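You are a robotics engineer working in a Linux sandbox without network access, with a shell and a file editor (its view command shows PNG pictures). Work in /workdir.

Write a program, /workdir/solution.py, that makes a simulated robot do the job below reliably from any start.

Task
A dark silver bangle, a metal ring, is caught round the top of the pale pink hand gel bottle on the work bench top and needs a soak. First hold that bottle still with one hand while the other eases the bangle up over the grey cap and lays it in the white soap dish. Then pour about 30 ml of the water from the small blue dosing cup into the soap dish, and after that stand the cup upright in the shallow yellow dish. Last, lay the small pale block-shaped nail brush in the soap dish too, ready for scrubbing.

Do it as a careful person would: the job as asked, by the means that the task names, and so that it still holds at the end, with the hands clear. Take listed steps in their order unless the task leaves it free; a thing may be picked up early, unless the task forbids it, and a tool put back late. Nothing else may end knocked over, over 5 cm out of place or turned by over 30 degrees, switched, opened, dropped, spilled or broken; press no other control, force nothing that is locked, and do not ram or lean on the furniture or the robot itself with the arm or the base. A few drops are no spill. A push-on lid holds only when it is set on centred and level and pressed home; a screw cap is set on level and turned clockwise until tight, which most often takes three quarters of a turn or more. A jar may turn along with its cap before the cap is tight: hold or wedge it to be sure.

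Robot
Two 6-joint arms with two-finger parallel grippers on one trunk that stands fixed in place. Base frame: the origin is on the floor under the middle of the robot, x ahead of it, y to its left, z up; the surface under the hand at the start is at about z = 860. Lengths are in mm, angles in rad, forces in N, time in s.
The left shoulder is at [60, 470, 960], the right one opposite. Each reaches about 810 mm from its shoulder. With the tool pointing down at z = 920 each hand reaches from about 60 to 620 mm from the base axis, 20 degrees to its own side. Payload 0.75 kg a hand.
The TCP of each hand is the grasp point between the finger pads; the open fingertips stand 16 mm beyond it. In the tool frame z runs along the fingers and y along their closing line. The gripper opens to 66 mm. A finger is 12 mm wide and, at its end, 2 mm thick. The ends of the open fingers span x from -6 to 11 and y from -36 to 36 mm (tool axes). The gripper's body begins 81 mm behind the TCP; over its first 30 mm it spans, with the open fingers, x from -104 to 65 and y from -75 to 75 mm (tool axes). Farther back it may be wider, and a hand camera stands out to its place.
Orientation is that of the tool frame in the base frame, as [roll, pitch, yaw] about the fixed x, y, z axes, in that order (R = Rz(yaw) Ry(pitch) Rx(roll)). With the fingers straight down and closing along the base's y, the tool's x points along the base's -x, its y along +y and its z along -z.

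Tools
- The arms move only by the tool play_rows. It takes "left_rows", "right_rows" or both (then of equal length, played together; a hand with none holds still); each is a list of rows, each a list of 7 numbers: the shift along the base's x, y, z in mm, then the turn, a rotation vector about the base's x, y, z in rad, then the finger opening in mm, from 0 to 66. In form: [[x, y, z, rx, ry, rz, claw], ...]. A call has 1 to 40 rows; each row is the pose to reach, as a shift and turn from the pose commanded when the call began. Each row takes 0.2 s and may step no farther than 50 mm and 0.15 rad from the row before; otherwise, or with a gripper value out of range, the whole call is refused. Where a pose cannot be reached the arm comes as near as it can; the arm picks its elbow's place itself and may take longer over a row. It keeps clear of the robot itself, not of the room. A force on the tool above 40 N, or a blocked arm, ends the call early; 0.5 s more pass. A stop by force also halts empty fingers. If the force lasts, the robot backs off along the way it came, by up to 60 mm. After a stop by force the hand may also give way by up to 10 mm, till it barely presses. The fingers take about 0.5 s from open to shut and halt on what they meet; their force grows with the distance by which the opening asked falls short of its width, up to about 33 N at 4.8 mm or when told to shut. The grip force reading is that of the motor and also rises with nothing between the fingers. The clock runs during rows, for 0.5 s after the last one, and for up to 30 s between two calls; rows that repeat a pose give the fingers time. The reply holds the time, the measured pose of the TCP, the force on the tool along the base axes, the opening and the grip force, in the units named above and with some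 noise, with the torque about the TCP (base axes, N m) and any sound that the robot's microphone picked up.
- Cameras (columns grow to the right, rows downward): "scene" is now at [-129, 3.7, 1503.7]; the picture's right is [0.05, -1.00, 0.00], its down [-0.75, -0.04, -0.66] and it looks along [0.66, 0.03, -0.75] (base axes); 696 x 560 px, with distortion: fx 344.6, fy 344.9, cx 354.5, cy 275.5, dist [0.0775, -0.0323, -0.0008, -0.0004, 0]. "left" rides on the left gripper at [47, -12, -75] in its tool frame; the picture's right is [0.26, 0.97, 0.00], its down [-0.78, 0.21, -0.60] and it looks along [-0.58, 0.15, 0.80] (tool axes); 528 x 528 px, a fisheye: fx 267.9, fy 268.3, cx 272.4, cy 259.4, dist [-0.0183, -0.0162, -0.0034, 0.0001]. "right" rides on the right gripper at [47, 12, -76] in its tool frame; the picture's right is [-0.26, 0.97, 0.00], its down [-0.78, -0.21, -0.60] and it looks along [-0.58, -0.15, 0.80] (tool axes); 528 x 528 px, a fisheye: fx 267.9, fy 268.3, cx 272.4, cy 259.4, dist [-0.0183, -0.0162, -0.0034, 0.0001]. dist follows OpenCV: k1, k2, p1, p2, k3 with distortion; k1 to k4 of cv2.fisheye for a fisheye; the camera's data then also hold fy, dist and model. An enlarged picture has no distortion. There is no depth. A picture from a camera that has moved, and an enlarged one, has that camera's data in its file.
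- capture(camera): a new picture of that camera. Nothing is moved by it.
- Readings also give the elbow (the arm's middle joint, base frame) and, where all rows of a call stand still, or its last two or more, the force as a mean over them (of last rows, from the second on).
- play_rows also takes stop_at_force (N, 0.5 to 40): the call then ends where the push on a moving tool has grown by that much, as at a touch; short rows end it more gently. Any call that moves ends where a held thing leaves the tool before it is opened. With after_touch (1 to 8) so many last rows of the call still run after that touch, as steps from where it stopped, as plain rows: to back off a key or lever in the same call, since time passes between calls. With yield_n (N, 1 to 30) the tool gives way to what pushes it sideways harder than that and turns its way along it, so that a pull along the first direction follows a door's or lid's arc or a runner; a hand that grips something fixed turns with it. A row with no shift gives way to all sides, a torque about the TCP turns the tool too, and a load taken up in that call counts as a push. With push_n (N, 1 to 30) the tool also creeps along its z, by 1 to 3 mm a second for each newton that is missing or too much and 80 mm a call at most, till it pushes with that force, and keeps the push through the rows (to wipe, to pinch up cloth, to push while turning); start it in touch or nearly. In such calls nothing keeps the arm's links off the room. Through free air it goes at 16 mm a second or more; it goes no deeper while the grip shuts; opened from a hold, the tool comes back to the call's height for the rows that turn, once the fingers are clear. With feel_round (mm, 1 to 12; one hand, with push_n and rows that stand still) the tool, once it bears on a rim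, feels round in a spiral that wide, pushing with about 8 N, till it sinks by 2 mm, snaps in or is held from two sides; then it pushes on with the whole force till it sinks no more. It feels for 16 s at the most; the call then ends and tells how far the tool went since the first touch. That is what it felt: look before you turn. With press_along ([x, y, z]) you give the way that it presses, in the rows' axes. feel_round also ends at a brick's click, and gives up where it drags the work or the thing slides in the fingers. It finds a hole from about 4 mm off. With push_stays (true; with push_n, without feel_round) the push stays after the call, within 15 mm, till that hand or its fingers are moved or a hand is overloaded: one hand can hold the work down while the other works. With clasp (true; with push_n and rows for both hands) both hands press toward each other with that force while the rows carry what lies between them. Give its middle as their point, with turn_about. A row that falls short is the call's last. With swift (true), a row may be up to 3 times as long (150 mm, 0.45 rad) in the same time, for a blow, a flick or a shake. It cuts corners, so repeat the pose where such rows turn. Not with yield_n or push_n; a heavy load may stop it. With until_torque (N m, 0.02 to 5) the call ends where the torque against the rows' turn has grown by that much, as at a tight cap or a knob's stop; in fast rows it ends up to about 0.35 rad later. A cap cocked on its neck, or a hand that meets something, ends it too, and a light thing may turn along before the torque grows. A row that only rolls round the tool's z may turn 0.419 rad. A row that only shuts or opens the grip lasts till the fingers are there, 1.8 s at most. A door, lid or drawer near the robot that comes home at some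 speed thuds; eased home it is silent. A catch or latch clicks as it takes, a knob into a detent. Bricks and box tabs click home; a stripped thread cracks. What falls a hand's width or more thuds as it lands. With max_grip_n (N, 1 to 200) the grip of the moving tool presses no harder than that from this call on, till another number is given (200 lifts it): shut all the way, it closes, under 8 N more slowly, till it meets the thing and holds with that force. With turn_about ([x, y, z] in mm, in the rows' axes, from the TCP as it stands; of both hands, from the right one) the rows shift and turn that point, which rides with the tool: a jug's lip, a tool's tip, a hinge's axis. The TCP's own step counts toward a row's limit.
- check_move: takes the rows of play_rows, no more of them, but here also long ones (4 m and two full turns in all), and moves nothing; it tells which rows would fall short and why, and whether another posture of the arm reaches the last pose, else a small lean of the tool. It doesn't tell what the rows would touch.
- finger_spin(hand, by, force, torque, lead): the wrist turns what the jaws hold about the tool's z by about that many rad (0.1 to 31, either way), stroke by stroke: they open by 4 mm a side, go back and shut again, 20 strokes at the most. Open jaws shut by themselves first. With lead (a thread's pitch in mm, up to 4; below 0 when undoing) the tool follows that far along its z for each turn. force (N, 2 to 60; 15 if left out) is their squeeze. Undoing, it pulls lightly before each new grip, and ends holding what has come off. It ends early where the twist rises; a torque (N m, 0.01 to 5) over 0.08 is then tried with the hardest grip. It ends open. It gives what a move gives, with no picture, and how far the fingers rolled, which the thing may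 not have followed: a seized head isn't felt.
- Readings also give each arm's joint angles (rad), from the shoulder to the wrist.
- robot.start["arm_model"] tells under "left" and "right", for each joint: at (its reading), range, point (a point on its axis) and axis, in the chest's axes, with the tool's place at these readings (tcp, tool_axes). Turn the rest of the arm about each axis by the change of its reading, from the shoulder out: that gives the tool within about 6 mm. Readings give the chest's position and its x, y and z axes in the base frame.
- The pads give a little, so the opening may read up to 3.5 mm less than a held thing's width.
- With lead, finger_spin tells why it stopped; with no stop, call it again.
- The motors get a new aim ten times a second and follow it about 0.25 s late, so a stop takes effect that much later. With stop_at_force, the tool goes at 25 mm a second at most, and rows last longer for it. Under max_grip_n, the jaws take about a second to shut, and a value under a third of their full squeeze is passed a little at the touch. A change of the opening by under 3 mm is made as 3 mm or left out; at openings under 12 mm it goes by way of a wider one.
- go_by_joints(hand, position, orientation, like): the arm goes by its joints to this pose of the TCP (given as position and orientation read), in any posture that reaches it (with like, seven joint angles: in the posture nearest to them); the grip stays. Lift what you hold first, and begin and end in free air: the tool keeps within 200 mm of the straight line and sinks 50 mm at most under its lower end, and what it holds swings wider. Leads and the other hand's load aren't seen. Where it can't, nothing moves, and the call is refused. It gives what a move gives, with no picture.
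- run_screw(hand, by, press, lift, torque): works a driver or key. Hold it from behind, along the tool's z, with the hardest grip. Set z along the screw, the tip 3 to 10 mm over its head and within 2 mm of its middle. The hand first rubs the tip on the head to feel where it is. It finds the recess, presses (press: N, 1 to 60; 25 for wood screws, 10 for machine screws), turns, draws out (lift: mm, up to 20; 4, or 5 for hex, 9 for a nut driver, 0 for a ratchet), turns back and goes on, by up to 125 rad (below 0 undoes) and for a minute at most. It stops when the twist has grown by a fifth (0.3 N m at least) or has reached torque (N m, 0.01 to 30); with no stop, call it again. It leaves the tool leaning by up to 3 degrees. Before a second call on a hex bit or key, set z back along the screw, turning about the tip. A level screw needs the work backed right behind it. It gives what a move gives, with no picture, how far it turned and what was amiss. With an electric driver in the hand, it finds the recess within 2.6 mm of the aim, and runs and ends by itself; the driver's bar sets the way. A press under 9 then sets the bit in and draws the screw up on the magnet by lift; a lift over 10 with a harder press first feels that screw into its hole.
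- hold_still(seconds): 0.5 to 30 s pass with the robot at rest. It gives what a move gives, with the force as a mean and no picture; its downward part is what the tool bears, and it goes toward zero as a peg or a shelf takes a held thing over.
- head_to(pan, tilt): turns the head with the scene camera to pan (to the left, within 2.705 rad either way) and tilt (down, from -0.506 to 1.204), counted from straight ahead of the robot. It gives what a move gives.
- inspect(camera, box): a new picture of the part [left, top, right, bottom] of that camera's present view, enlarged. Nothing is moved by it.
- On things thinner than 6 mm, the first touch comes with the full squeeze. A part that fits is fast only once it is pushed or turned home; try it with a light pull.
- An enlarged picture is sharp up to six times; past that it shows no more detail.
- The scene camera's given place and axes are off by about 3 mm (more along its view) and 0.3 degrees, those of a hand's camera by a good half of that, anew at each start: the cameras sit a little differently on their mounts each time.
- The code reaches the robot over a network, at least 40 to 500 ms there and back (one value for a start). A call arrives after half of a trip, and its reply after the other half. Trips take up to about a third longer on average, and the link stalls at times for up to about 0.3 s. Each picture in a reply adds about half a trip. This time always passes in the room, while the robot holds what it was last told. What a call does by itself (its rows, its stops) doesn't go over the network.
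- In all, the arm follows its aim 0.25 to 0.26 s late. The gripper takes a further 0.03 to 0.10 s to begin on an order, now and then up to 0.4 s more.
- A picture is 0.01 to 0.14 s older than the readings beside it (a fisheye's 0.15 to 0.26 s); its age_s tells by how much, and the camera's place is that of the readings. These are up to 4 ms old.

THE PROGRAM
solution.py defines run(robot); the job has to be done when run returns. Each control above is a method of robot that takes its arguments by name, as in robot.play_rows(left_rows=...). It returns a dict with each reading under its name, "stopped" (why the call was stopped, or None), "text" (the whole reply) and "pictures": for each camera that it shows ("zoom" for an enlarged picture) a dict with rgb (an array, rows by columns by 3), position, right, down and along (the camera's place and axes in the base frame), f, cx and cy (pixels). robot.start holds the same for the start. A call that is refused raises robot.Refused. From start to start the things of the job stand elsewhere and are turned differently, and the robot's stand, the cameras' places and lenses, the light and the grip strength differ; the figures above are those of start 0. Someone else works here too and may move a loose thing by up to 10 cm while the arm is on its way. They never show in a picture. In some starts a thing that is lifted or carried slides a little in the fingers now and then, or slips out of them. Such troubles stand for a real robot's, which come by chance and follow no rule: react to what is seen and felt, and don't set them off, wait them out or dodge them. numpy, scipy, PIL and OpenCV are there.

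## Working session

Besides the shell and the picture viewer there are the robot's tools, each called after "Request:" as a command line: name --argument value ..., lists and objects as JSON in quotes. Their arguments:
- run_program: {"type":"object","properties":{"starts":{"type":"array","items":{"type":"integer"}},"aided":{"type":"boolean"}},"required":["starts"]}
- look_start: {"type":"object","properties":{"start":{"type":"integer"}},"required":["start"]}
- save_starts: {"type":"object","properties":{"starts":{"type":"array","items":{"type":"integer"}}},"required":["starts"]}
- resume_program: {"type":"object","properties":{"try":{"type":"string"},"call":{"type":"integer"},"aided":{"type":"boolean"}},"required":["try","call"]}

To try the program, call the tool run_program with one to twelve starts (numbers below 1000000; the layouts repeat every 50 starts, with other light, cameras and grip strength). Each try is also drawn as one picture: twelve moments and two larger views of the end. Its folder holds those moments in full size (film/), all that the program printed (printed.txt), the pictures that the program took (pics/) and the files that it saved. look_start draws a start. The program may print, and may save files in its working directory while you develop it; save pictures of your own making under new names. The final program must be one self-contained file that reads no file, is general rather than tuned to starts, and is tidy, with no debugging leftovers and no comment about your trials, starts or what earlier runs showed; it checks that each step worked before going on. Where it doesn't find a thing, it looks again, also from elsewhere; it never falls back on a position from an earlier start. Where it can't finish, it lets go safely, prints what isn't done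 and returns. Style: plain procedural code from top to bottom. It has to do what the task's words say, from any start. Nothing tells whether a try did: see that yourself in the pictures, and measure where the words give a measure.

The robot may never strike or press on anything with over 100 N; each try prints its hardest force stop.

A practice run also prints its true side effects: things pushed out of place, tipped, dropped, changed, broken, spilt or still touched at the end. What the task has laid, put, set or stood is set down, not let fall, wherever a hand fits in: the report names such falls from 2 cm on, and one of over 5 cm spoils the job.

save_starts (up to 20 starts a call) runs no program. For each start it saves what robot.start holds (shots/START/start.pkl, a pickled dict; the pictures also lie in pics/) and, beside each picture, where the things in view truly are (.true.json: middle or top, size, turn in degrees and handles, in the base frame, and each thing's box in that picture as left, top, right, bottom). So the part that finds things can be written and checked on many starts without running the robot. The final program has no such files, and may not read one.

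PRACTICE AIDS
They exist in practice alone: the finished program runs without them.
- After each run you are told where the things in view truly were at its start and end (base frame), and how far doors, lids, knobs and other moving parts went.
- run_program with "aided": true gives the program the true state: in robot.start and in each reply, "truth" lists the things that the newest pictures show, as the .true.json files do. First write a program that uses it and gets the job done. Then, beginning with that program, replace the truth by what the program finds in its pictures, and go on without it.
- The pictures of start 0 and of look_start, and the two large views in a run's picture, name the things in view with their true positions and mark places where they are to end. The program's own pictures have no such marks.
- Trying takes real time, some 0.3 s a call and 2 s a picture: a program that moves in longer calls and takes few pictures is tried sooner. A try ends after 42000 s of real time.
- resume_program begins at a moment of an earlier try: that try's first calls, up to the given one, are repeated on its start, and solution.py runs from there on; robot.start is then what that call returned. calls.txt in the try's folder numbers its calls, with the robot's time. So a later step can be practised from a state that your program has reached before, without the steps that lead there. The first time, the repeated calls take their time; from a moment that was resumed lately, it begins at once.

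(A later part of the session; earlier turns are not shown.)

```bash
cd /workdir; cat src/f_task.py
```

```text
# ---------------------------------------------------------------- taking and putting

def degrees(*values):
    return np.radians(np.arange(*values))


def approach(job, arm, name, near):
    """Bring the hand to a pose near a thing, looking at the thing on the way and there."""
    rise(job, arm)
    travel(arm, lookout(job, arm, name, near))
    look(job, arm, name)
    move(arm, near, 20 if arm.load == "cup" else 30, 2)
    look(job, arm, name)


def reach(job, arm, name, near, goal, tolerance):
    approach(job, arm, name, near)
    settle(arm, near, np.add(tolerance, (1, 1, 6)))
    move(arm, goal, 15)
    settle(arm, goal, tolerance)


def grip(arm, name, force, widths):
    set_claw(arm, 0, force)
    if not widths[0] < arm.width < widths[1]:
        raise Setback(f"the {arm.side} hand has not got hold of the {name}")


def take(job, arm, name, force, widths):
    grip(arm, name, force, widths)
    arm.load, arm.hold = name, inverse(tool_of(arm)) @ job.things.pop(name)
    job.lifted.add(name)


def release(job, arm, opening, back):
    if arm.load:
        job.things[arm.load], arm.load = tool_of(arm) @ arm.hold, None
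    set_claw(arm, min(opening, OPEN))
    move(arm, backed(tool_of(arm), back), 20, 0)


def dish_height(points, margin):
    """The height of the soap dish under points in its frame, its wall thickened by a margin."""
    outward = np.hypot(points[..., 0] / 54, points[..., 1] / 41.5) + margin / 48
    return np.interp(outward, [0.74, 0.86, 1, 1.08 + margin / 24, 1.1 + margin / 24],
                     [SOAP_FLOOR, 17, SOAP_HEIGHT, SOAP_HEIGHT, 0])


def layings(job, side, start, name, hold, opening):
    """Ways down into the soap dish and out again; they cost by what the load has left to drop."""
    dish, centre = job.things["soap dish"], centre_of(name, hold)
    load, fingers = load_points(name, hold) - centre, finger_points(opening) - centre
    floor = IN_DISH["bangle"] + RING_TUBE + 2 if name == "brush" else SOAP_FLOOR
    shifts = np.array([[x, y, 0] for x in range(-12, 13, 4) for y in (-4, 0, 4)], float)
    outward = bearing(dish[:3, 3] - SHOULDERS[side])
    options = []
    for azimuth, lean, roll in itertools.product(outward + degrees(-60, 61, 15), degrees(0, 50, 8),
                                                 degrees(-180, 180, 30)):
        turn = tool_turn(azimuth, lean, roll)
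        if abs((turn @ hold[:3, :3])[2, 2]) < 0.55:
            continue
        under, beside = (shifts[:, None] + points @ turn.T @ dish[:3, :3]
                         for points in (load, fingers))
        heights = np.maximum((np.maximum(dish_height(under, 1), floor) - under[..., 2]).max(1),
                             (dish_height(beside, 4) + 1 - beside[..., 2]).max(1))
        best = np.argmin(heights + 0.15 * np.linalg.norm(shifts, axis=1))
        goal = pose_of(carried(dish, shifts[best] + heights[best] * UP) - turn @ centre, turn)
        near = shifted(goal, (SOAP_HEIGHT + 10 - heights[best] - under[best, :, 2].min()) * UP)
        options.append((((heights[best] - floor) / 9) ** 2 + effort(start, near),
                        [near, between(near, goal, 0.5), goal, backed(goal, 25), backed(goal, 50)]))
    return options


def lay_in_soap_dish(job, arm):
    opening = arm.width + 9

    def plan():
        options = layings(job, arm.side, tool_of(arm), arm.load, arm.hold, opening)
        return cheapest(job, arm, options, opening, ("soap dish", "bangle"))

    rise(job, arm)
    approach(job, arm, "soap dish", plan()[0])
    near, _, goal, *_ = plan()
    if effort(tool_of(arm), near) > 0.2:
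        move(arm, near, 20)
        look(job, arm, "soap dish")
    move(arm, goal, 12)
    settle(arm, goal, 3.5, 1)
    release(job, arm, opening, 50)


def handiest(job, name, grasps):
    """The hand and the grasp that best suit both taking a thing and laying it in the soap dish.
    Each kind of grasp is given as the opening, the thing's width and its options."""
    best = (2 * COST_LIMIT, None)
    for arm in (job.left, job.right):
        room, ranking, limit = room_for(job, arm, (name,)), [], min(best[0], COST_LIMIT)
        for opening, width, options in grasps:
            cost, poses = best_of(job, arm.side, room, options, finger_points(opening), limit)
            if poses:
                ranking.append((cost, poses, opening, width))
                limit = min(limit, cost + 8)
        room = room_for(job, arm, ("soap dish", "bangle", name))
        for cost, poses, opening, width in sorted(ranking, key=lambda entry: entry[0])[:4]:
            if cost + 3 < best[0]:
                hold = inverse(poses[-1]) @ job.things[name]
                ends = np.vstack([finger_points(width + 9), load_points(name, hold)])
                options = layings(job, arm.side, poses[0], name, hold, width + 9)
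                cost += best_of(job, arm.side, room, options, ends, best[0])[0]
                if cost < best[0]:
                    best = (cost, (arm, poses[0], poses[-1], opening, width))
    if best[1] is None:
        raise Setback(f"neither hand finds a free way to the {name}")
    return best[1]


# ---------------------------------------------------------------- the bangle

def hold_bottle(job):
    arm, options = job.right, []
    for azimuth, lean in itertools.product(degrees(10, 121, 10), degrees(56, 73, 4)):
        grasp = pose_of(job.things["bottle"][:3, 3] + 55 * UP, tool_turn(azimuth, lean))
        options.append((((azimuth - 1.2) / 0.5) ** 2, way(backed(grasp, 50), grasp)))
    near, *_, grasp = cheapest(job, arm, options, OPEN, ("bottle", "bangle"))
    arm.claw = OPEN
    reach(job, arm, "bottle", near, grasp, (5, 2, 5))
    grip(arm, "bottle", 15, (50, 63))
    job.holder = arm


def let_go_of_bottle(job):
    if job.holder:
        arm, job.holder = job.holder, None
        release(job, arm, OPEN, 55)


def pinch_at(ring, azimuth, lean, roll):
    """The pose in which the fingertips enclose the bangle's near side."""
    frame = turned(np.cross(UP, ring[:3, 2]) * np.sign(ring[2, 2]))
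    pose = pose_of(ring[:3, 3] - RING_RADIUS * frame @ heading(azimuth),
                   frame @ tool_turn(azimuth, lean, roll))
    return pose @ pose_of([0, 0, 5.3] - TIP)


def ease_off_bottle(job):
    arm, ring, options = job.left, job.things["bangle"], []
    outward = bearing(ring[:3, 3] - SHOULDERS[arm.side])
    for offset, lean, roll, steeper in itertools.product(degrees(-40, 41, 10), degrees(54, 79, 4),
                                                         (np.pi / 2, -np.pi / 2), (0, 0.08)):
        pinch = pinch_at(ring, outward + offset, lean, roll)
        forward = heading(outward + offset)
        top = shifted(turned_about(ring[:3, 3], steeper * np.cross(forward, UP)) @ pinch,
                      56 * UP - 1.5 * forward)
        options.append((((lean - 0.94) / 0.15) ** 2 + offset ** 2 + (roll < 0) + 10 * steeper,
                        [backed(pinch, 35), pinch, top]))
    near, pinch, top = cheapest(job, arm, options, 24, ("bottle", "bangle"))
    arm.claw = 24
    approach(job, arm, "bangle", near)
    move(arm, backed(pinch, 8), 12)
    look(job, arm, "bangle")
    move(arm, pinch, 8)
    settle(arm, pinch, (3, 3, 1.5))
    take(job, arm, "bangle", 25, (4, 12))
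    move(arm, top, 8)
    check_load(arm, hand_view(arm))


def pick_up_bangle(job):
    """Take the bangle where it lies flat, with one finger inside it."""
    grasps = []
    for lean, roll in itertools.product(degrees(0, 21, 10), (np.pi / 2, -np.pi / 2)):
        pinches = [shifted(pinch_at(job.things["bangle"], azimuth, lean, roll), 2.5 * UP)
                   for azimuth in degrees(0, 360, 20)]
        grasps.append((26, 2 * RING_TUBE, [(0, way(shifted(p, 35 * UP), p)) for p in pinches]))
    arm, near, pinch, arm.claw, _ = handiest(job, "bangle", grasps)
    reach(job, arm, "bangle", near, pinch, (4, 3, 1.5))
    take(job, arm, "bangle", 25, (4, 12))


def carrier(job):
    return job.left if job.left.load else job.right if job.right.load else None


def soak_bangle(job):
    survey(job, "bottle", "soap dish", "bangle")
    if not carrier(job) and not lies_in(job, "bangle", "soap dish", 30):
        if on_bottle(job):
            if not job.holder:
                hold_bottle(job)
            ease_off_bottle(job)
        else:
            let_go_of_bottle(job)
            survey(job, "bangle")
            pick_up_bangle(job)
    if carrier(job):
        lay_in_soap_dish(job, carrier(job))
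    let_go_of_bottle(job)
    survey(job, "soap dish", "bangle")
    if not lies_in(job, "bangle", "soap dish", 30):
        raise Setback("the bangle does not lie in the soap dish")
    job.laid.add("bangle")


# ---------------------------------------------------------------- the cup

def take_cup(job):
    """The farther off the soap dish is, the flatter the hand lies."""
    arm, cup, options = job.left, job.things["cup"], []
    outward = bearing(cup[:3, 3] - SHOULDERS[arm.side])
    far = np.linalg.norm(job.things["soap dish"][:3, 3] - SHOULDERS[arm.side])
    wish = np.interp(far, [600, 700], [0.9, 1.0])
    for offset, lean in itertools.product(degrees(-70, 71, 10), degrees(45, 58, 3)):
        grasp = pose_of(cup[:3, 3] + 38 * UP, tool_turn(outward + offset, lean))
        options.append((offset ** 2 + ((lean - wish) / 0.1) ** 2, way(backed(grasp, 55), grasp)))
    near, *_, grasp = cheapest(job, arm, options, OPEN, ("cup",))
    arm.claw = OPEN
    reach(job, arm, "cup", near, grasp, (4, 3, 4))
    take(job, arm, "cup", 12, (40, 55))
    move(arm, shifted(tool_of(arm), 30 * UP), 10)
    check_load(arm, hand_view(arm))


def rolled(pose, angle):
    return pose @ pose_of(np.zeros(3), turned(angle * UP))


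def roll_that_leaves(arm, tool, sense, water):
    """How far the tool must roll for the cup to keep so many ml."""
    rolls = sense * np.linspace(2.6, 0, 53)
    cups = [rolled(tool, roll) @ arm.hold for roll in rolls]
    kept = np.maximum.accumulate([water_under(cup, lip_of(cup)[2]) for cup in cups])
    return np.interp(water, kept, rolls)


def pouring(job, arm, keep):
    """The poses from the full cup over the soap dish to the one that keeps so many ml.
    The cup is best dipped forward a little, so that the water leaves it far from the finger."""
    dish, ends, options = job.things["soap dish"], end_points(arm, arm.width), []
    outward = bearing(dish[:3, 3] - SHOULDERS[arm.side])
    for sense, dip in itertools.product((-1, 1), degrees(-4, 9, 4) * (job.water < 65)):
        start = pose_of(np.zeros(3), turned([0, dip, 0]) @ cup_turn(arm, 0))
        first, last = (roll_that_leaves(arm, start, sense, ml) for ml in (job.water, keep))
        tools = [rolled(start, roll) for roll in np.linspace(0, last, 6)]
        cup = rolled(start, (first + last) / 2) @ arm.hold
        landing = (lip_of(cup) + 8 * cup[:3, 2]) * [1, 1, 0]
        height = SOAP_HEIGHT + 12 - min(carried(tool, ends)[:, 2].min() for tool in tools)
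        for offset in degrees(-70, 71, 10):
            turn = turned((outward + offset) * UP)
            frame = pose_of(dish[:3, 3] + height * UP - turn @ landing, turn)
            cost = offset ** 2 + ((0.14 - dip) / 0.12) ** 2 + effort(tool_of(arm), frame @ start)
            options.append((cost, [frame @ tool for tool in tools]))
    return cheapest(job, arm, options, arm.width, ("soap dish",))


def pour(job, arm, amount):
    """Water runs over the rim ever more slowly, so the cup is tipped for a few ml more."""
    keep = max(job.water - amount - min(2.6 + 0.17 * amount, 4.5), 0.3)
    approach(job, arm, "soap dish", pouring(job, arm, keep)[0])
    start, onward, *_ = pouring(job, arm, keep)
    settle(arm, start, 4)
    tool = tool_of(arm)
    sense = np.sign(turn_of(inverse(start) @ onward)[2])
    first, last = (roll_that_leaves(arm, tool, sense, ml) for ml in (job.water + 6, keep))
    job.measured = False
    try:
        move(arm, rolled(tool, first), 30, 0)
        move(arm, rolled(tool, last), 12, 10)
    finally:
        move(arm, tool, 35, 0)


def measure_held_water(job, arm):
    """Show the cup to the scene camera, tipped a little toward it."""
    rise(job, arm)
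    tip = turned(np.clip((62 - job.water) / 50, 0, 0.35) * np.array([-0.3, -1, 0]))
    options = [(rising / 100, way(tool_of(arm), pose_of([290, 150, TRAVEL_HEIGHT + rising],
                                                        tip @ cup_turn(arm, -1.5)), 8))
               for rising in (0, 40, 80, 120)]
    travel(arm, cheapest(job, arm, options, arm.width)[-1])
    cup = tool_of(arm) @ arm.hold
    zoom = zoom_on(job, scene_view(job), centre_of("cup", cup))
    motion, match = fit(zoom, [("cup", cup)], [10, 10, 6, 0.06, 0.06, 0.06], 27)
    if match < SURE["cup"]:
        raise Setback("the cup is not seen in the hand")
    job.water, job.measured = water_seen(zoom, motion @ cup), True


def measure_standing_water(job, scene):
    cup = job.things["cup"]
    zoom = zoom_on(job, scene, centre_of("cup", cup))
    water = water_seen(zoom, fit(zoom, [("cup", cup)], standing("cup"))[0] @ cup)
    if water < DOSE / 2:
        raise Setback("too little water is seen in the cup")
    job.filled = job.water = water


def pour_water(job):
    arm = job.left
    if not arm.load:
        scene = survey(job, "cup", "soap dish")
        if job.filled is None:
            measure_standing_water(job, scene)
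        take_cup(job)
    for pours_left in (3, 2, 1, 0):
        if not job.measured:
            measure_held_water(job, arm)
        missing = DOSE - (job.filled - job.water)
        if missing < 3 or job.water < 3:
            return
        if pours_left:
            pour(job, arm, missing)
    raise Setback("too little water has come out of the cup")


def standings(job, arm):
    """Ways to stand the held cup in the middle of the yellow dish and to draw the hand back."""
    dish, options = job.things["yellow dish"], []
    outward = bearing(dish[:3, 3] - SHOULDERS[arm.side])
    for offset in degrees(-80, 81, 10):
        turn = cup_turn(arm, outward + offset)
        goal = pose_of(dish[:3, 3] + (YELLOW_FLOOR + 0.5) * UP - turn @ arm.hold[:3, 3], turn)
        near = shifted(goal, 35 * UP)
        options.append((offset ** 2 + effort(tool_of(arm), near), [near, goal, backed(goal, 55)]))
    return cheapest(job, arm, options, OPEN, ("yellow dish",))


def stand_cup(job):
    arm = job.left
    if not arm.load:
        survey(job, "cup", "yellow dish")
        if lies_in(job, "cup", "yellow dish", 22):
            return
        take_cup(job)
    approach(job, arm, "yellow dish", standings(job, arm)[0])
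    near, goal, _ = standings(job, arm)
    if effort(tool_of(arm), near) > 0.2:
        move(arm, near, 20)
        look(job, arm, "yellow dish")
    move(arm, goal, 10)
    settle(arm, goal, 3.5, 1)
    release(job, arm, arm.width + 16, 55)
    survey(job, "cup", "yellow dish")
    if not lies_in(job, "cup", "yellow dish", 22):
        raise Setback("the cup does not stand in the yellow dish")


# ---------------------------------------------------------------- the brush

def take_brush(job):
    """Take the brush by its long sides or, where those are hemmed in, by its ends."""
    brush, grasps = job.things["brush"], []
    for quarter, lean in itertools.product((0, 2, 1, 3), degrees(-48, 49, 12)):
        width, options = BRUSH_SIZE[1 - quarter % 2], []
        for skew, sideways in itertools.product(degrees(-24, 25, 8), degrees(-15, 16, 5)):
            azimuth = bearing(brush[:, 0]) + quarter * np.pi / 2 + skew
            turn = turned(sideways * heading(azimuth)) @ tool_turn(azimuth, lean)
            grasp = pose_of(brush[:3, 3] - turn @ TIP, turn)
            grasp[2, 3] += BENCH + 2 - carried(grasp, finger_points(width + 8))[:, 2].min()
            cost = 2 * (quarter % 2) + (sideways * width / 2.9) ** 2 + (skew * width / 3.6) ** 2
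            options += [(cost + (lean / 0.5) ** 2, [backed(grasp, 35), grasp]),
                        (cost + (lean / 0.5) ** 2 + 0.5, [shifted(grasp, 35 * UP), grasp])]
        grasps.append((min(width + 18, OPEN), width, options))
    arm, near, grasp, arm.claw, width = handiest(job, "brush", grasps)
    reach(job, arm, "brush", near, grasp, (5, 3, 1.5))
    take(job, arm, "brush", 15, (width - 8, width + 6))
    move(arm, near, 15)
    check_load(arm, hand_view(arm))


def lay_brush(job):
    survey(job, "soap dish", "brush")
    if not carrier(job) and not lies_in(job, "brush", "soap dish", 35):
        take_brush(job)
    if carrier(job):
        lay_in_soap_dish(job, carrier(job))
        survey(job, "soap dish", "brush")
    if not lies_in(job, "brush", "soap dish", 35):
        raise Setback("the brush does not lie in the soap dish")


# ---------------------------------------------------------------- the job

STEPS = [("laying the bangle in the soap dish", soak_bangle),
         ("pouring the water", pour_water),
         ("standing the cup in the yellow dish", stand_cup),
         ("laying the brush in the soap dish", lay_brush)]


def step_back(job):
    """Draw empty hands out from among the things, and look at the bench again."""
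    for arm in (job.left, job.right):
        if not arm.load and arm is not job.holder and tool_of(arm)[2, 3] < BENCH + 150:
            release(job, arm, max(arm.claw, arm.width + 12), 45)
    survey(job)


def managed(job, step):
    for attempt in range(5):
        try:
            if attempt:
                step_back(job)
            step(job)
            return True
        except (Setback, job.robot.Refused) as trouble:
            print(f"Setback: {trouble}")
    return False


def give_up(job):
    """Set a load down on a free part of the bench, and take the hands away."""
    arm = carrier(job)
    if arm:
        rise(job, arm)
        options = []
        for x, y in itertools.product(range(260, 500, 40), range(-300, 301, 40)):
            outward = bearing([x, y, 0] - SHOULDERS[arm.side])
            turn = turned((outward - bearing(tool_of(arm)[:3, 2])) * UP) @ tool_of(arm)[:3, :3]
            goal = pose_of([x, y, BENCH + 2 - (load_points(arm.load, arm.hold) @ turn.T)[:, 2].min()], turn)
            options.append((gap(goal, tool_of(arm)) / 200,
                            way(pose_of([x, y, TRAVEL_HEIGHT], turn), goal)))
        above, *_, goal = cheapest(job, arm, options, OPEN)
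        travel(arm, above)
        move(arm, goal, 12)
        release(job, arm, arm.width + 16, 55)
    let_go_of_bottle(job)
    for arm in (job.left, job.right):
        park(job, arm)


def run(robot):
    job = SimpleNamespace(robot=robot, left=new_arm(robot, "left"), right=new_arm(robot, "right"),
                          things={}, clutter=cKDTree(np.zeros((1, 3))), holder=None, lifted=set(),
                          laid=set(), filled=None, water=None, measured=True)
    robot.head_to(pan=0.05, tilt=0.85)
    for number, (_, step) in enumerate(STEPS):
        if not managed(job, step):
            managed(job, give_up)
            print("Not done:", "; ".join(what for what, _ in STEPS[number:]))
            return
    print(f"Done, with {job.filled - job.water:.0f} ml poured.")
```

```bash
cd /workdir; cat dev/z_rec.py; cat dev/ed.py; cat dev/errfit.py; cat dev/errdata.py; cat dev/fits.py; cat dev/log.sh; cat dev/mock.py
```

```text
# ======================= development recorder (not part of the final program)
import sys, pickle, time, traceback
REC = SimpleNamespace(lines=[], fits=[], t=0.0, calls=0, truth=[], job=None, quiet=None)
np.set_printoptions(suppress=True, linewidth=200, precision=1)
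def _phase():
    f = sys._getframe(); n = []
    while f and f.f_code.co_name != 'managed': n.append(f.f_code.co_name); f = f.f_back
    return '/'.join(x for x in n[::-1] if not x.startswith(('_', '<')) and x not in ('approach', 'reach', 'play', 'move'))
def _note(*a): REC.lines.append('%5.1f #%d ' % (REC.t, REC.calls) + ' '.join(map(str, a)))
def _wrap():
    g = globals(); o = {k: g[k] for k in ('fit', 'look', 'move', 'set_claw', 'water_seen', 'check_load', 'cheapest', 'handiest', 'run', 'survey')}
    def _keep(view, things, spread, search, m, s, tail=''):
        pic = {k: v for k, v in view.items() if k in ('position', 'right', 'down', 'along', 'f', 'fy', 'cx', 'cy', 'dist', 'model', 'pose')}
        REC.fits.append(dict(pic=pic, rgb=view['rgb'], hidden=view['hidden'].copy(), things=list(things), spread=spread, search=search, motion=m, match=s, phase=_phase() + tail, t=REC.t))
    def _fit(view, things, spread, search=0):
        m, s = o['fit'](view, things, spread, search); c = centre_of(*things[0])
        if REC.quiet is not None: REC.quiet.append(s); return m, s
        _note('FIT', len(REC.fits), _phase(), things[0][0], 'match %.2f' % s, 'd', carried(m, c) - c, 'rot', np.degrees(turn_of(m)), 'search %d' % search)
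        _keep(view, things, spread, search, m, s)
        return m, s
    def _look(job, arm, name):
        o['look'](job, arm, name); _note('   err', arm.side[0], arm.error[:3], np.degrees(arm.error[3:]))
    def _move(arm, goal, speed=30.0, rest=1):
        o['move'](arm, goal, speed, rest); t = tool_of(arm)
        _note('move', _phase(), arm.side[0], 'to', goal[:3, 3] - BENCH * UP, 'miss(tool)', carried(inverse(goal), t[:3, 3]), '%.1fdeg' % np.degrees(np.linalg.norm(step_between(goal, t)[3:])), 'w %.1f' % arm.width, 'F', REC.force)
    def _set_claw(arm, opening, force=None):
        o['set_claw'](arm, opening, force); _note('CLAW', _phase(), arm.side[0], '%.1f' % opening, force, '-> %.1f' % arm.width, 'grip', REC.grip)
    def _water_seen(view, cup):
        w = o['water_seen'](view, cup); _note('WATER %.1f' % w, 'tilt %.1f' % np.degrees(tilt_of(cup))); return w
    def _cheapest(job, arm, options, width, touched=(), limit=COST_LIMIT):
        c, poses = best_of(job, arm.side, room_for(job, arm, touched), options, end_points(arm, width)); p = poses[-1]
        _note('plan', _phase(), arm.side[0], 'cost %.1f az %.0f lean %.0f reach %.0f' % (c, np.degrees(bearing(p[:, 2])), np.degrees(np.arccos(-p[2, 2])), max(np.linalg.norm(wrist_of(arm.side, q)) for q in poses)))
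        if c > limit: raise Setback("no free way")
        return poses
    def _handiest(job, name, grasps):
        r = o['handiest'](job, name, grasps); p = r[2]
        _note('plan', _phase(), r[0].side[0], 'width %.0f az %.0f lean %.0f' % (r[4], np.degrees(bearing(p[:, 2])), np.degrees(np.arccos(-p[2, 2])))); return r
    def _check_load(arm, view):
        h = arm.hold; REC.quiet = []; hid = view['hidden'].copy()
        try: o['check_load'](arm, view)
        finally: q, REC.quiet = REC.quiet, None
        c = centre_of(arm.load, arm.hold)
        _note('HOLD', len(REC.fits), _phase(), arm.load, 'matches', ' '.join('%.2f' % s for s in q), 'kept' if h is arm.hold else 'd %s rot %s' % (c - centre_of(arm.load, h), np.degrees(turn_of(arm.hold @ inverse(h)))), 'w %.1f' % arm.width)
        _keep({**view, 'pose': arm.eye, 'hidden': hid}, [(arm.load, h)], None, 0, arm.hold @ inverse(h), max(q), '/check_load')
    def _survey(job, *needed):
        REC.job = job; s = o['survey'](job, *needed)
        _note('THINGS', {n: (p[:3, 3] - BENCH * UP).round().astype(int).tolist() for n, p in job.things.items()})
        if not job.holder: REC.clutter = job.clutter.data.astype(np.int16)
        return s
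    class _Robot:
        def __init__(self, robot): self.robot, self.start, self.Refused = robot, robot.start, robot.Refused
        def __getattr__(self, name):
            def _call(**k):
                r = getattr(self.robot, name)(**k); REC.calls += 1; REC.t = r.get('time', REC.t)
                for h in ('left', 'right'):
                    if h + '_rows' in k: REC.force, REC.grip = np.array(r[h + '_contact_force']), r[h + '_grip_force']
                if r.get('stopped'): _note('STOPPED', r['stopped'])
                for line in r.get('text', '').splitlines():
                    if any(w in line.lower() for w in ('sound', 'heard', 'thud', 'click', 'short')): _note('TEXT', line[:200])
                if r.get('truth'): REC.truth.append((REC.t, REC.calls, r['truth']))
                return r
            return _call
    def _print(*a): _note('PRINT', *a); __import__('builtins').print('%.0f' % REC.t, *a)
    def _run(robot):
        try: o['run'](_Robot(robot))
        except Exception: _print(traceback.format_exc())
        finally:
            open('log.txt', 'w').write('\n'.join(REC.lines) + '\n')
            for f in REC.fits: f['rgb'] = cv2.imencode('.png', f['rgb'], [cv2.IMWRITE_PNG_COMPRESSION, 1])[1]; f['hidden'] = cv2.imencode('.png', f['hidden'])[1]
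            pickle.dump(dict(fits=REC.fits, truth=REC.truth, clutter=getattr(REC, 'clutter', None)), open('rec.pkl', 'wb'))
    g.update(fit=_fit, look=_look, move=_move, set_claw=_set_claw, water_seen=_water_seen, cheapest=_cheapest, handiest=_handiest, check_load=_check_load, run=_run, survey=_survey, print=_print)
_wrap()
def sub(path, old, new, count=1):
    s=open(path).read(); assert s.count(old)>=1, (path, old); open(path,'w').write(s.replace(old,new,count))
def span(path, start, end, new):
    s=open(path).read(); a=s.index(start); b=s.index(end,a) if end else len(s); open(path,'w').write(s[:a]+new+s[b:])
A,B,C,D,L,T=['/workdir/src/'+n+'.py' for n in('a_geom','b_see','c_arm','d_plan','e_look','f_task')]
import sys; sys.path.insert(0,'/workdir/dev')
from lib import *
from scipy.optimize import minimize
D=pickle.load(open('/workdir/dev/err.pkl','rb'))
def jac(side,pose):
    q=joints_at(side,pose); p=tool_at(side,q)
    return q,np.stack([step_between(p,tool_at(side,q+1e-4*e))/1e-4 for e in np.eye(6)],1)
S=[]
for (run,side),L in D.items():
    o=[]
    for d in L:
        if d['match']<0.46: continue
        q,J=jac(side,d['read']); E=np.eye(6); E[:3,3:]=np.cross(d['centre']-d['read'][:3,3],np.eye(3))
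        s=d['centre']-d['eye']; R=np.diag([2.5,2.5,1.5,.02,.02,.03 if d['name'] in OBLONG else 9])**2; R[:3,:3]+=np.outer(s,s)*.008**2
        c=d['read'][:3,3]-110*d['read'][:3,2]; tq=-(J[2]+np.cross(J[3:].T,c-d['read'][:3,3])[:,2])
        o.append(dict(q=q,J=J,E=E,y=E@d['meas'],R=R,tq=tq,phase=d['phase'],side=side))
    S.append(o)
def run(p,model,show=False):
    nll=0; res={}
    sj=np.abs(p[:6])*0.01; sp,sr,ell=abs(p[6]),abs(p[7])*.01,abs(p[8])
    for o in S:
        x=np.zeros(12); Q=np.diag(np.r_[[sp]*3,[sr]*3])**2; P=np.zeros((12,12)); P[:6,:6]=np.diag(sj**2)*(model>0); P[6:,6:]=Q; q0=None; last=None
        for d in o:
            if q0 is not None:
                a=np.exp(-np.linalg.norm(d['q']-q0)/ell); F=np.diag([1]*6+[a]*6); x=F@x; P=F@P@F; P[6:,6:]+=(1-a*a)*Q
            q0=d['q']; H=d['E']@np.hstack([d['J'],np.eye(6)])
            mean=0 if model<2 else d['E']@d['J']@(p[9:15]*1e-4*d['tq']+p[15:21]*.01*np.tanh(d['tq']/10))
            r=d['y']-mean-H@x; C=H@P@H.T+d['R']; W=np.linalg.inv(C); nll+=.5*(r@W@r+np.linalg.slogdet(C)[1])
            K=P@H.T@W; x=x+K@r; P=P-K@H@P
            key=d['phase'].split('/')[0][:5]+d['phase'].split('/')[-2][:8]; res.setdefault(key+('2' if key==last else '1'),[]).append(np.linalg.norm(r[:3])); last=key
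    if show: print('  ',' '.join('%s %.0f/%.0f'%(k,np.median(v),max(v)) for k,v in res.items()))
    return nll
for model in (0,1,2):
    p=np.r_[[1.5]*6,6,3,2,np.zeros(12)]; free=np.arange(6,9) if model==0 else np.arange(9) if model==1 else np.arange(21)
    def f(v): q=p.copy(); q[free]=v; return run(q,model)
    r=minimize(f,p[free],method='L-BFGS-B',options=dict(maxiter=25)); p[free]=r.x; print(model,round(r.fun),p.round(1)); run(p,model,True)
import sys,re; sys.path.insert(0,'/workdir/dev')
from fits import *
import os
D={}
for run in sorted(os.path.basename(r) for a in sys.argv[1:] for r in glob.glob(f'/workdir/runs/{a}_*')):
    F=load(run)['fits']; err={'l':np.zeros(6),'r':np.zeros(6)}; eye={}; k=None
    st=pickle.load(open('/workdir/shots/0/start.pkl','rb'))
    for l in open(f'/workdir/runs/{run}/log.txt'):
        m=re.search(r'FIT (\d+) \S+/look ',l)
        if m: k=int(m[1])
        m=re.search(r'err ([lr]) \[(.*)\] \[(.*)\]',l)
        if m:
            h=m[1]; side={'l':'left','r':'right'}[h]; f=F[k]
            mount=inverse(read_pose(st,side))@view_of(st['pictures'][side])['pose']
            tool=f['pic']['pose']@inverse(mount); read=stepped(tool,-err[h]); true=inverse(f['motion'])@tool
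            err[h]=np.r_[np.array(m[2].split(),float),np.radians(np.array(m[3].split(),float))]
            D.setdefault((run,side),[]).append(dict(read=read,meas=step_between(read,true),est=err[h].copy(),centre=centre_of(*f['things'][0]),eye=f['pic']['pose'][:3,3],name=f['things'][0][0],phase=f['phase'],match=f['match']))
pickle.dump(D,open('/workdir/dev/err.pkl','wb')); print(len(D),sum(map(len,D.values())))
# usage: fits.py run [indices or substring...] -> montage of recorded fits
import sys; sys.path.insert(0,'/workdir/dev')
from lib import *
def load(run):
    R=pickle.load(open(f'/workdir/runs/{run}/rec.pkl','rb')); return R
def view_from(f):
    v=view_of({**f['pic'],'rgb':cv2.imdecode(f['rgb'],1)}); v['pose']=f['pic']['pose']; v['hidden']=cv2.imdecode(f['hidden'],0); return v
def drawn(f,label=''):
    v=view_from(f)
    im=overlay(v,[(n,f['motion']@p) for n,p in f['things']])
    if im.shape[1]>600: im=np.ascontiguousarray(im[:,68:628])
    cv2.putText(im,'%s %s %.2f'%(label,f['things'][0][0],f['match']),(5,22),0,.75,(255,0,255),2); return im
if __name__=='__main__':
    ims=[]
    for run in sys.argv[1].split(','):
        F=load(run)['fits']
        for k,f in enumerate(F):
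            if any((a.isdigit() and int(a)==k) or (not a.isdigit() and a in f['phase']+':'+f['things'][0][0]) for a in sys.argv[2:]): ims.append(drawn(f,run.split('start')[1]+'/%d'%k))
    cols=min(len(ims),4 if len(ims)<=12 else 5); tile(ims,cols,min(528,1700//cols))
#!/bin/bash
# log.sh RUN pattern [antipattern]
sed 's/soak_bangle/S/; s/pour_water/P/; s/lay_in_soap_dish/lay/; s/miss(tool)/miss/; s/measure_held_water/meas/; s/ease_off_bottle/ease/; s/lay_brush/B/; s/\/cheapest//; s/ search [0-9]*//; s/ match//; s/  */ /g; s/\[ /[/g' /workdir/runs/$1/log.txt | grep -E "$2" | grep -vE "${3:-survey/|plan.*rise|plan.*lookout}" | cut -c1-150
import sys; sys.path.insert(0,'/workdir/dev')
import lib, collections
from lib import *
L=pickle.load(open('/workdir/dev/layouts.pkl','rb'))
def clutter_pts(th):
    pts={}
    for t in th:
        if 'size' not in t or t['name'] in NAMES.values() or t['name'].endswith(' cap') or t['centre'][2]<850 or t['centre'][2]>1050: continue
        s=np.array(t['size'])/2
        if t['name']=='measuring jug':
            c=np.array(t['centre']); h=np.array(t['handles'][0]); d=unit((h-c)*[1,1,0])
            p=np.vstack([surface([(60,0),(60,145)])+[c[0],c[1],860]]+[np.linspace(c*[1,1,0]+r*d+890*UP,c*[1,1,0]+r*d+995*UP,12) for r in(70,80,90)])
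        else: p=carried(pose_of(t['centre'],turned(np.radians(t['yaw'])*UP)),block(-s,s,10))
        pts[t['name'],tuple(t['centre'])]=p
    return np.vstack(list(pts.values()))
class Refused(Exception): pass
def trial(i,verbose=False,change=None):
    P,th=L[i]; P={k:v.copy() for k,v in P.items()}
    if change: change(P)
    st=pickle.load(open(f'/workdir/shots/{i}/start.pkl','rb')); cl=cKDTree(clutter_pts(th))
    tool={h:read_pose(st,h) for h in('left','right')}; width={'left':66,'right':66}; S=SimpleNamespace(t=0,job=None,notes=[],worst=collections.defaultdict(lambda:(1e9,'')))
    def phase():
        f=sys._getframe(); n=[]
        while f: n.append(f.f_code.co_name); f=f.f_back
        return '/'.join(x for x in n[::-1] if x not in('<module>','trial','run','managed','move','play','play_rows','phase','low','<lambda>','main','mapstar','worker','_bootstrap','_launch','__init__','_Popen','start','_repopulate_pool_static','_repopulate_pool','Pool','pick','cheapest'))
    def low(key,v):
        if v<S.worst[key][0]: S.worst[key]=(v,phase())
    def play_rows(left_rows=None,right_rows=None,max_grip_n=None):
        h='left' if left_rows else 'right'; rows=np.array(left_rows or right_rows); arm=getattr(S.job,h); base=tool[h]
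        d=np.diff(np.vstack([np.zeros(6),rows[:,:6]]),axis=0)
        assert len(rows)<=40 and np.linalg.norm(d[:,:3],axis=1).max()<=50 and np.linalg.norm(d[:,3:],axis=1).max()<=0.15
        S.t+=0.2*len(rows)+0.8; o='right' if h=='left' else 'left'
        trees={n:cKDTree(carried(p,SHAPES[n])) for n,p in S.job.things.items()}; ot=cKDTree(carried(tool[o],np.vstack([HAND,finger_points(width[o])])))
        q0=joints_at(h,base)
        for r in rows:
            p=stepped(base,r[:6]); q=joints_at(h,p); body=carried(p,HAND); fing=carried(p,np.vstack([finger_points(max(width[h],0)),load_points(arm.load,arm.hold)]))
            low('-reach',-np.linalg.norm(wrist_of(h,p))); low('bend',np.degrees(q[4])); low('-bend',-np.degrees(q[4])); low('-dq',-np.degrees(abs(q-q0).max())); q0=q
            low('-twist',-np.degrees(abs(q[[3,5]]).max()))
            low('bench',body[:,2].min()-BENCH); low('clutter',cl.query(np.vstack([body,fing]),distance_upper_bound=80)[0].min()); low('hands',ot.query(np.vstack([body,fing]),distance_upper_bound=80)[0].min())
            for n,t in trees.items():
                low('body',t.query(body,distance_upper_bound=60)[0].min())
                ph=phase(); ok=(n in('bottle','bangle') and any(k in ph for k in('hold_bottle','ease_off','let_go_of'))) or (n in('soap dish','bangle','brush') and 'lay_in' in ph) or (n=='cup' and('take_cup' in ph or 'stand_cup/release' in ph)) or (n=='yellow dish' and 'stand_cup' in ph) or(n=='brush' and 'take_brush' in ph) or (n=='soap dish' and 'pour' in ph) or 'pick_up' in ph
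                if not ok: low('ends',t.query(fing,distance_upper_bound=60)[0].min())
            if arm.load=='cup' and phase().split('/')[-1]!='pour': low('-cuptilt',-np.degrees(tilt_of(p@arm.hold)))
        tool[h]=p; arm.slack=np.zeros(6)
        if rows[-1,6]==0:
            if not arm.load and S.job.holder is not arm:
                n=min(trees,key=lambda n:np.linalg.norm(centre_of(n,S.job.things[n])-p[:3,3])+(0 if n!='soap dish' else 100)); width[h]={'bottle':57,'bangle':7,'cup':47,'brush':getattr(S,'width',22)}[n]
        else: width[h]=rows[-1,6]
        r={'stopped':None,h+'_width':width[h],h+'_position':p[:3,3],h+'_orientation':Rotation.from_matrix(p[:3,:3]).as_euler('xyz')}
        return r
    robot=SimpleNamespace(start=st,play_rows=play_rows,head_to=lambda **k:None,Refused=Refused)
    def survey(job,*needed):
        S.job=job
        if not job.things: job.things.update(P); job.filled=job.water=44.3
        for arm in(job.left,job.right):
            if arm is not job.holder: lib.park(job,arm)
        job.clutter=cl
        for n in('bangle','brush'):
            if n in job.things and n in job.lifted and n not in job.laid:
                S.notes.append('%s drop %.0f tilt %.0f'%(n,job.things[n][2,3]-BENCH-IN_DISH[n],np.degrees(tilt_of(job.things[n])))); job.laid.add(n)
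                job.things[n]=shifted(job.things['soap dish'],IN_DISH[n]*UP)
    lib.survey=survey; lib.friction_at=lambda *a:np.zeros(6)
    def look(job,arm,name):
        S.t+=0.9; s=carried(inverse(tool_of(arm)@arm.eye),centre_of(name,job.things[name])); low('-offaxis',-np.degrees(angle_between(s,UP)))
    lib.look=look; lib.check_load=lambda *a:None; lib.hand_view=lambda a:None; lib.zoom_on=lambda *a:None; lib.scene_view=lambda *a:None
    lib.fit=lambda *a:(np.eye(4),1); lib.water_seen=lambda *a:14.3
    def cheapest_(job,arm,options,width,touched=(),limit=COST_LIMIT):
        c,poses=best_of(job,arm.side,room_for(job,arm,touched),options,end_points(arm,width)); ph=phase().replace('/cheapest_','')
        if -c<S.worst['-cost'][0] and 'rise' not in ph: S.worst['-cost']=(-c,ph)
        if verbose:
            p=poses[-1]; print('   %-60s %s cost %.1f az %.0f lean %.0f at %s'%(ph,arm.side[0],c,np.degrees(bearing(p[:,2])),np.degrees(np.arccos(-p[2,2])),(p[:3,3]-BENCH*UP).round(0)),'q',np.degrees(joints_at(arm.side,p)).round(0))
        if c>limit: raise Setback('no way '+ph)
        return poses
    def handiest_(job,name,grasps):
        t=time.time(); r=HANDIEST(job,name,grasps); S.width=r[4]-1; S.notes.append('[%s w%.0f lean %.0f %.1fs]'%(r[0].side[0],r[4],np.degrees(np.arccos(-r[2][2,2])),time.time()-t)); return r
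    lib.cheapest=cheapest_; lib.handiest=handiest_; out=[]; lib.print=lambda *a:out.append(' '.join(map(str,a)))
    lib.run(robot)
    return i,S.t,S.notes,dict(S.worst),out
HANDIEST=lib.handiest
LIM={'-reach':-590,'bend':12,'-bend':-122,'-dq':-35,'-twist':-170,'bench':16,'clutter':18,'hands':12,'body':11,'ends':9,'-cuptilt':-24,'-cost':-12,'-offaxis':-56}
def show(r,all=False):
    i,t,notes,w,out=r; print(i,'t %.0f'%t,*notes,*[o for o in out if not o.startswith('Done')],*['\n      %s %.0f %s'%(k,*v) for k,v in w.items() if all or v[0]<LIM[k]])
if __name__=='__main__':
    if len(sys.argv)==2: show(trial(int(sys.argv[1]),True),True)
    else:
        from multiprocessing import Pool
        for r in Pool(2).imap(trial,list(map(int,sys.argv[1:])) or range(50)): show(r)
```

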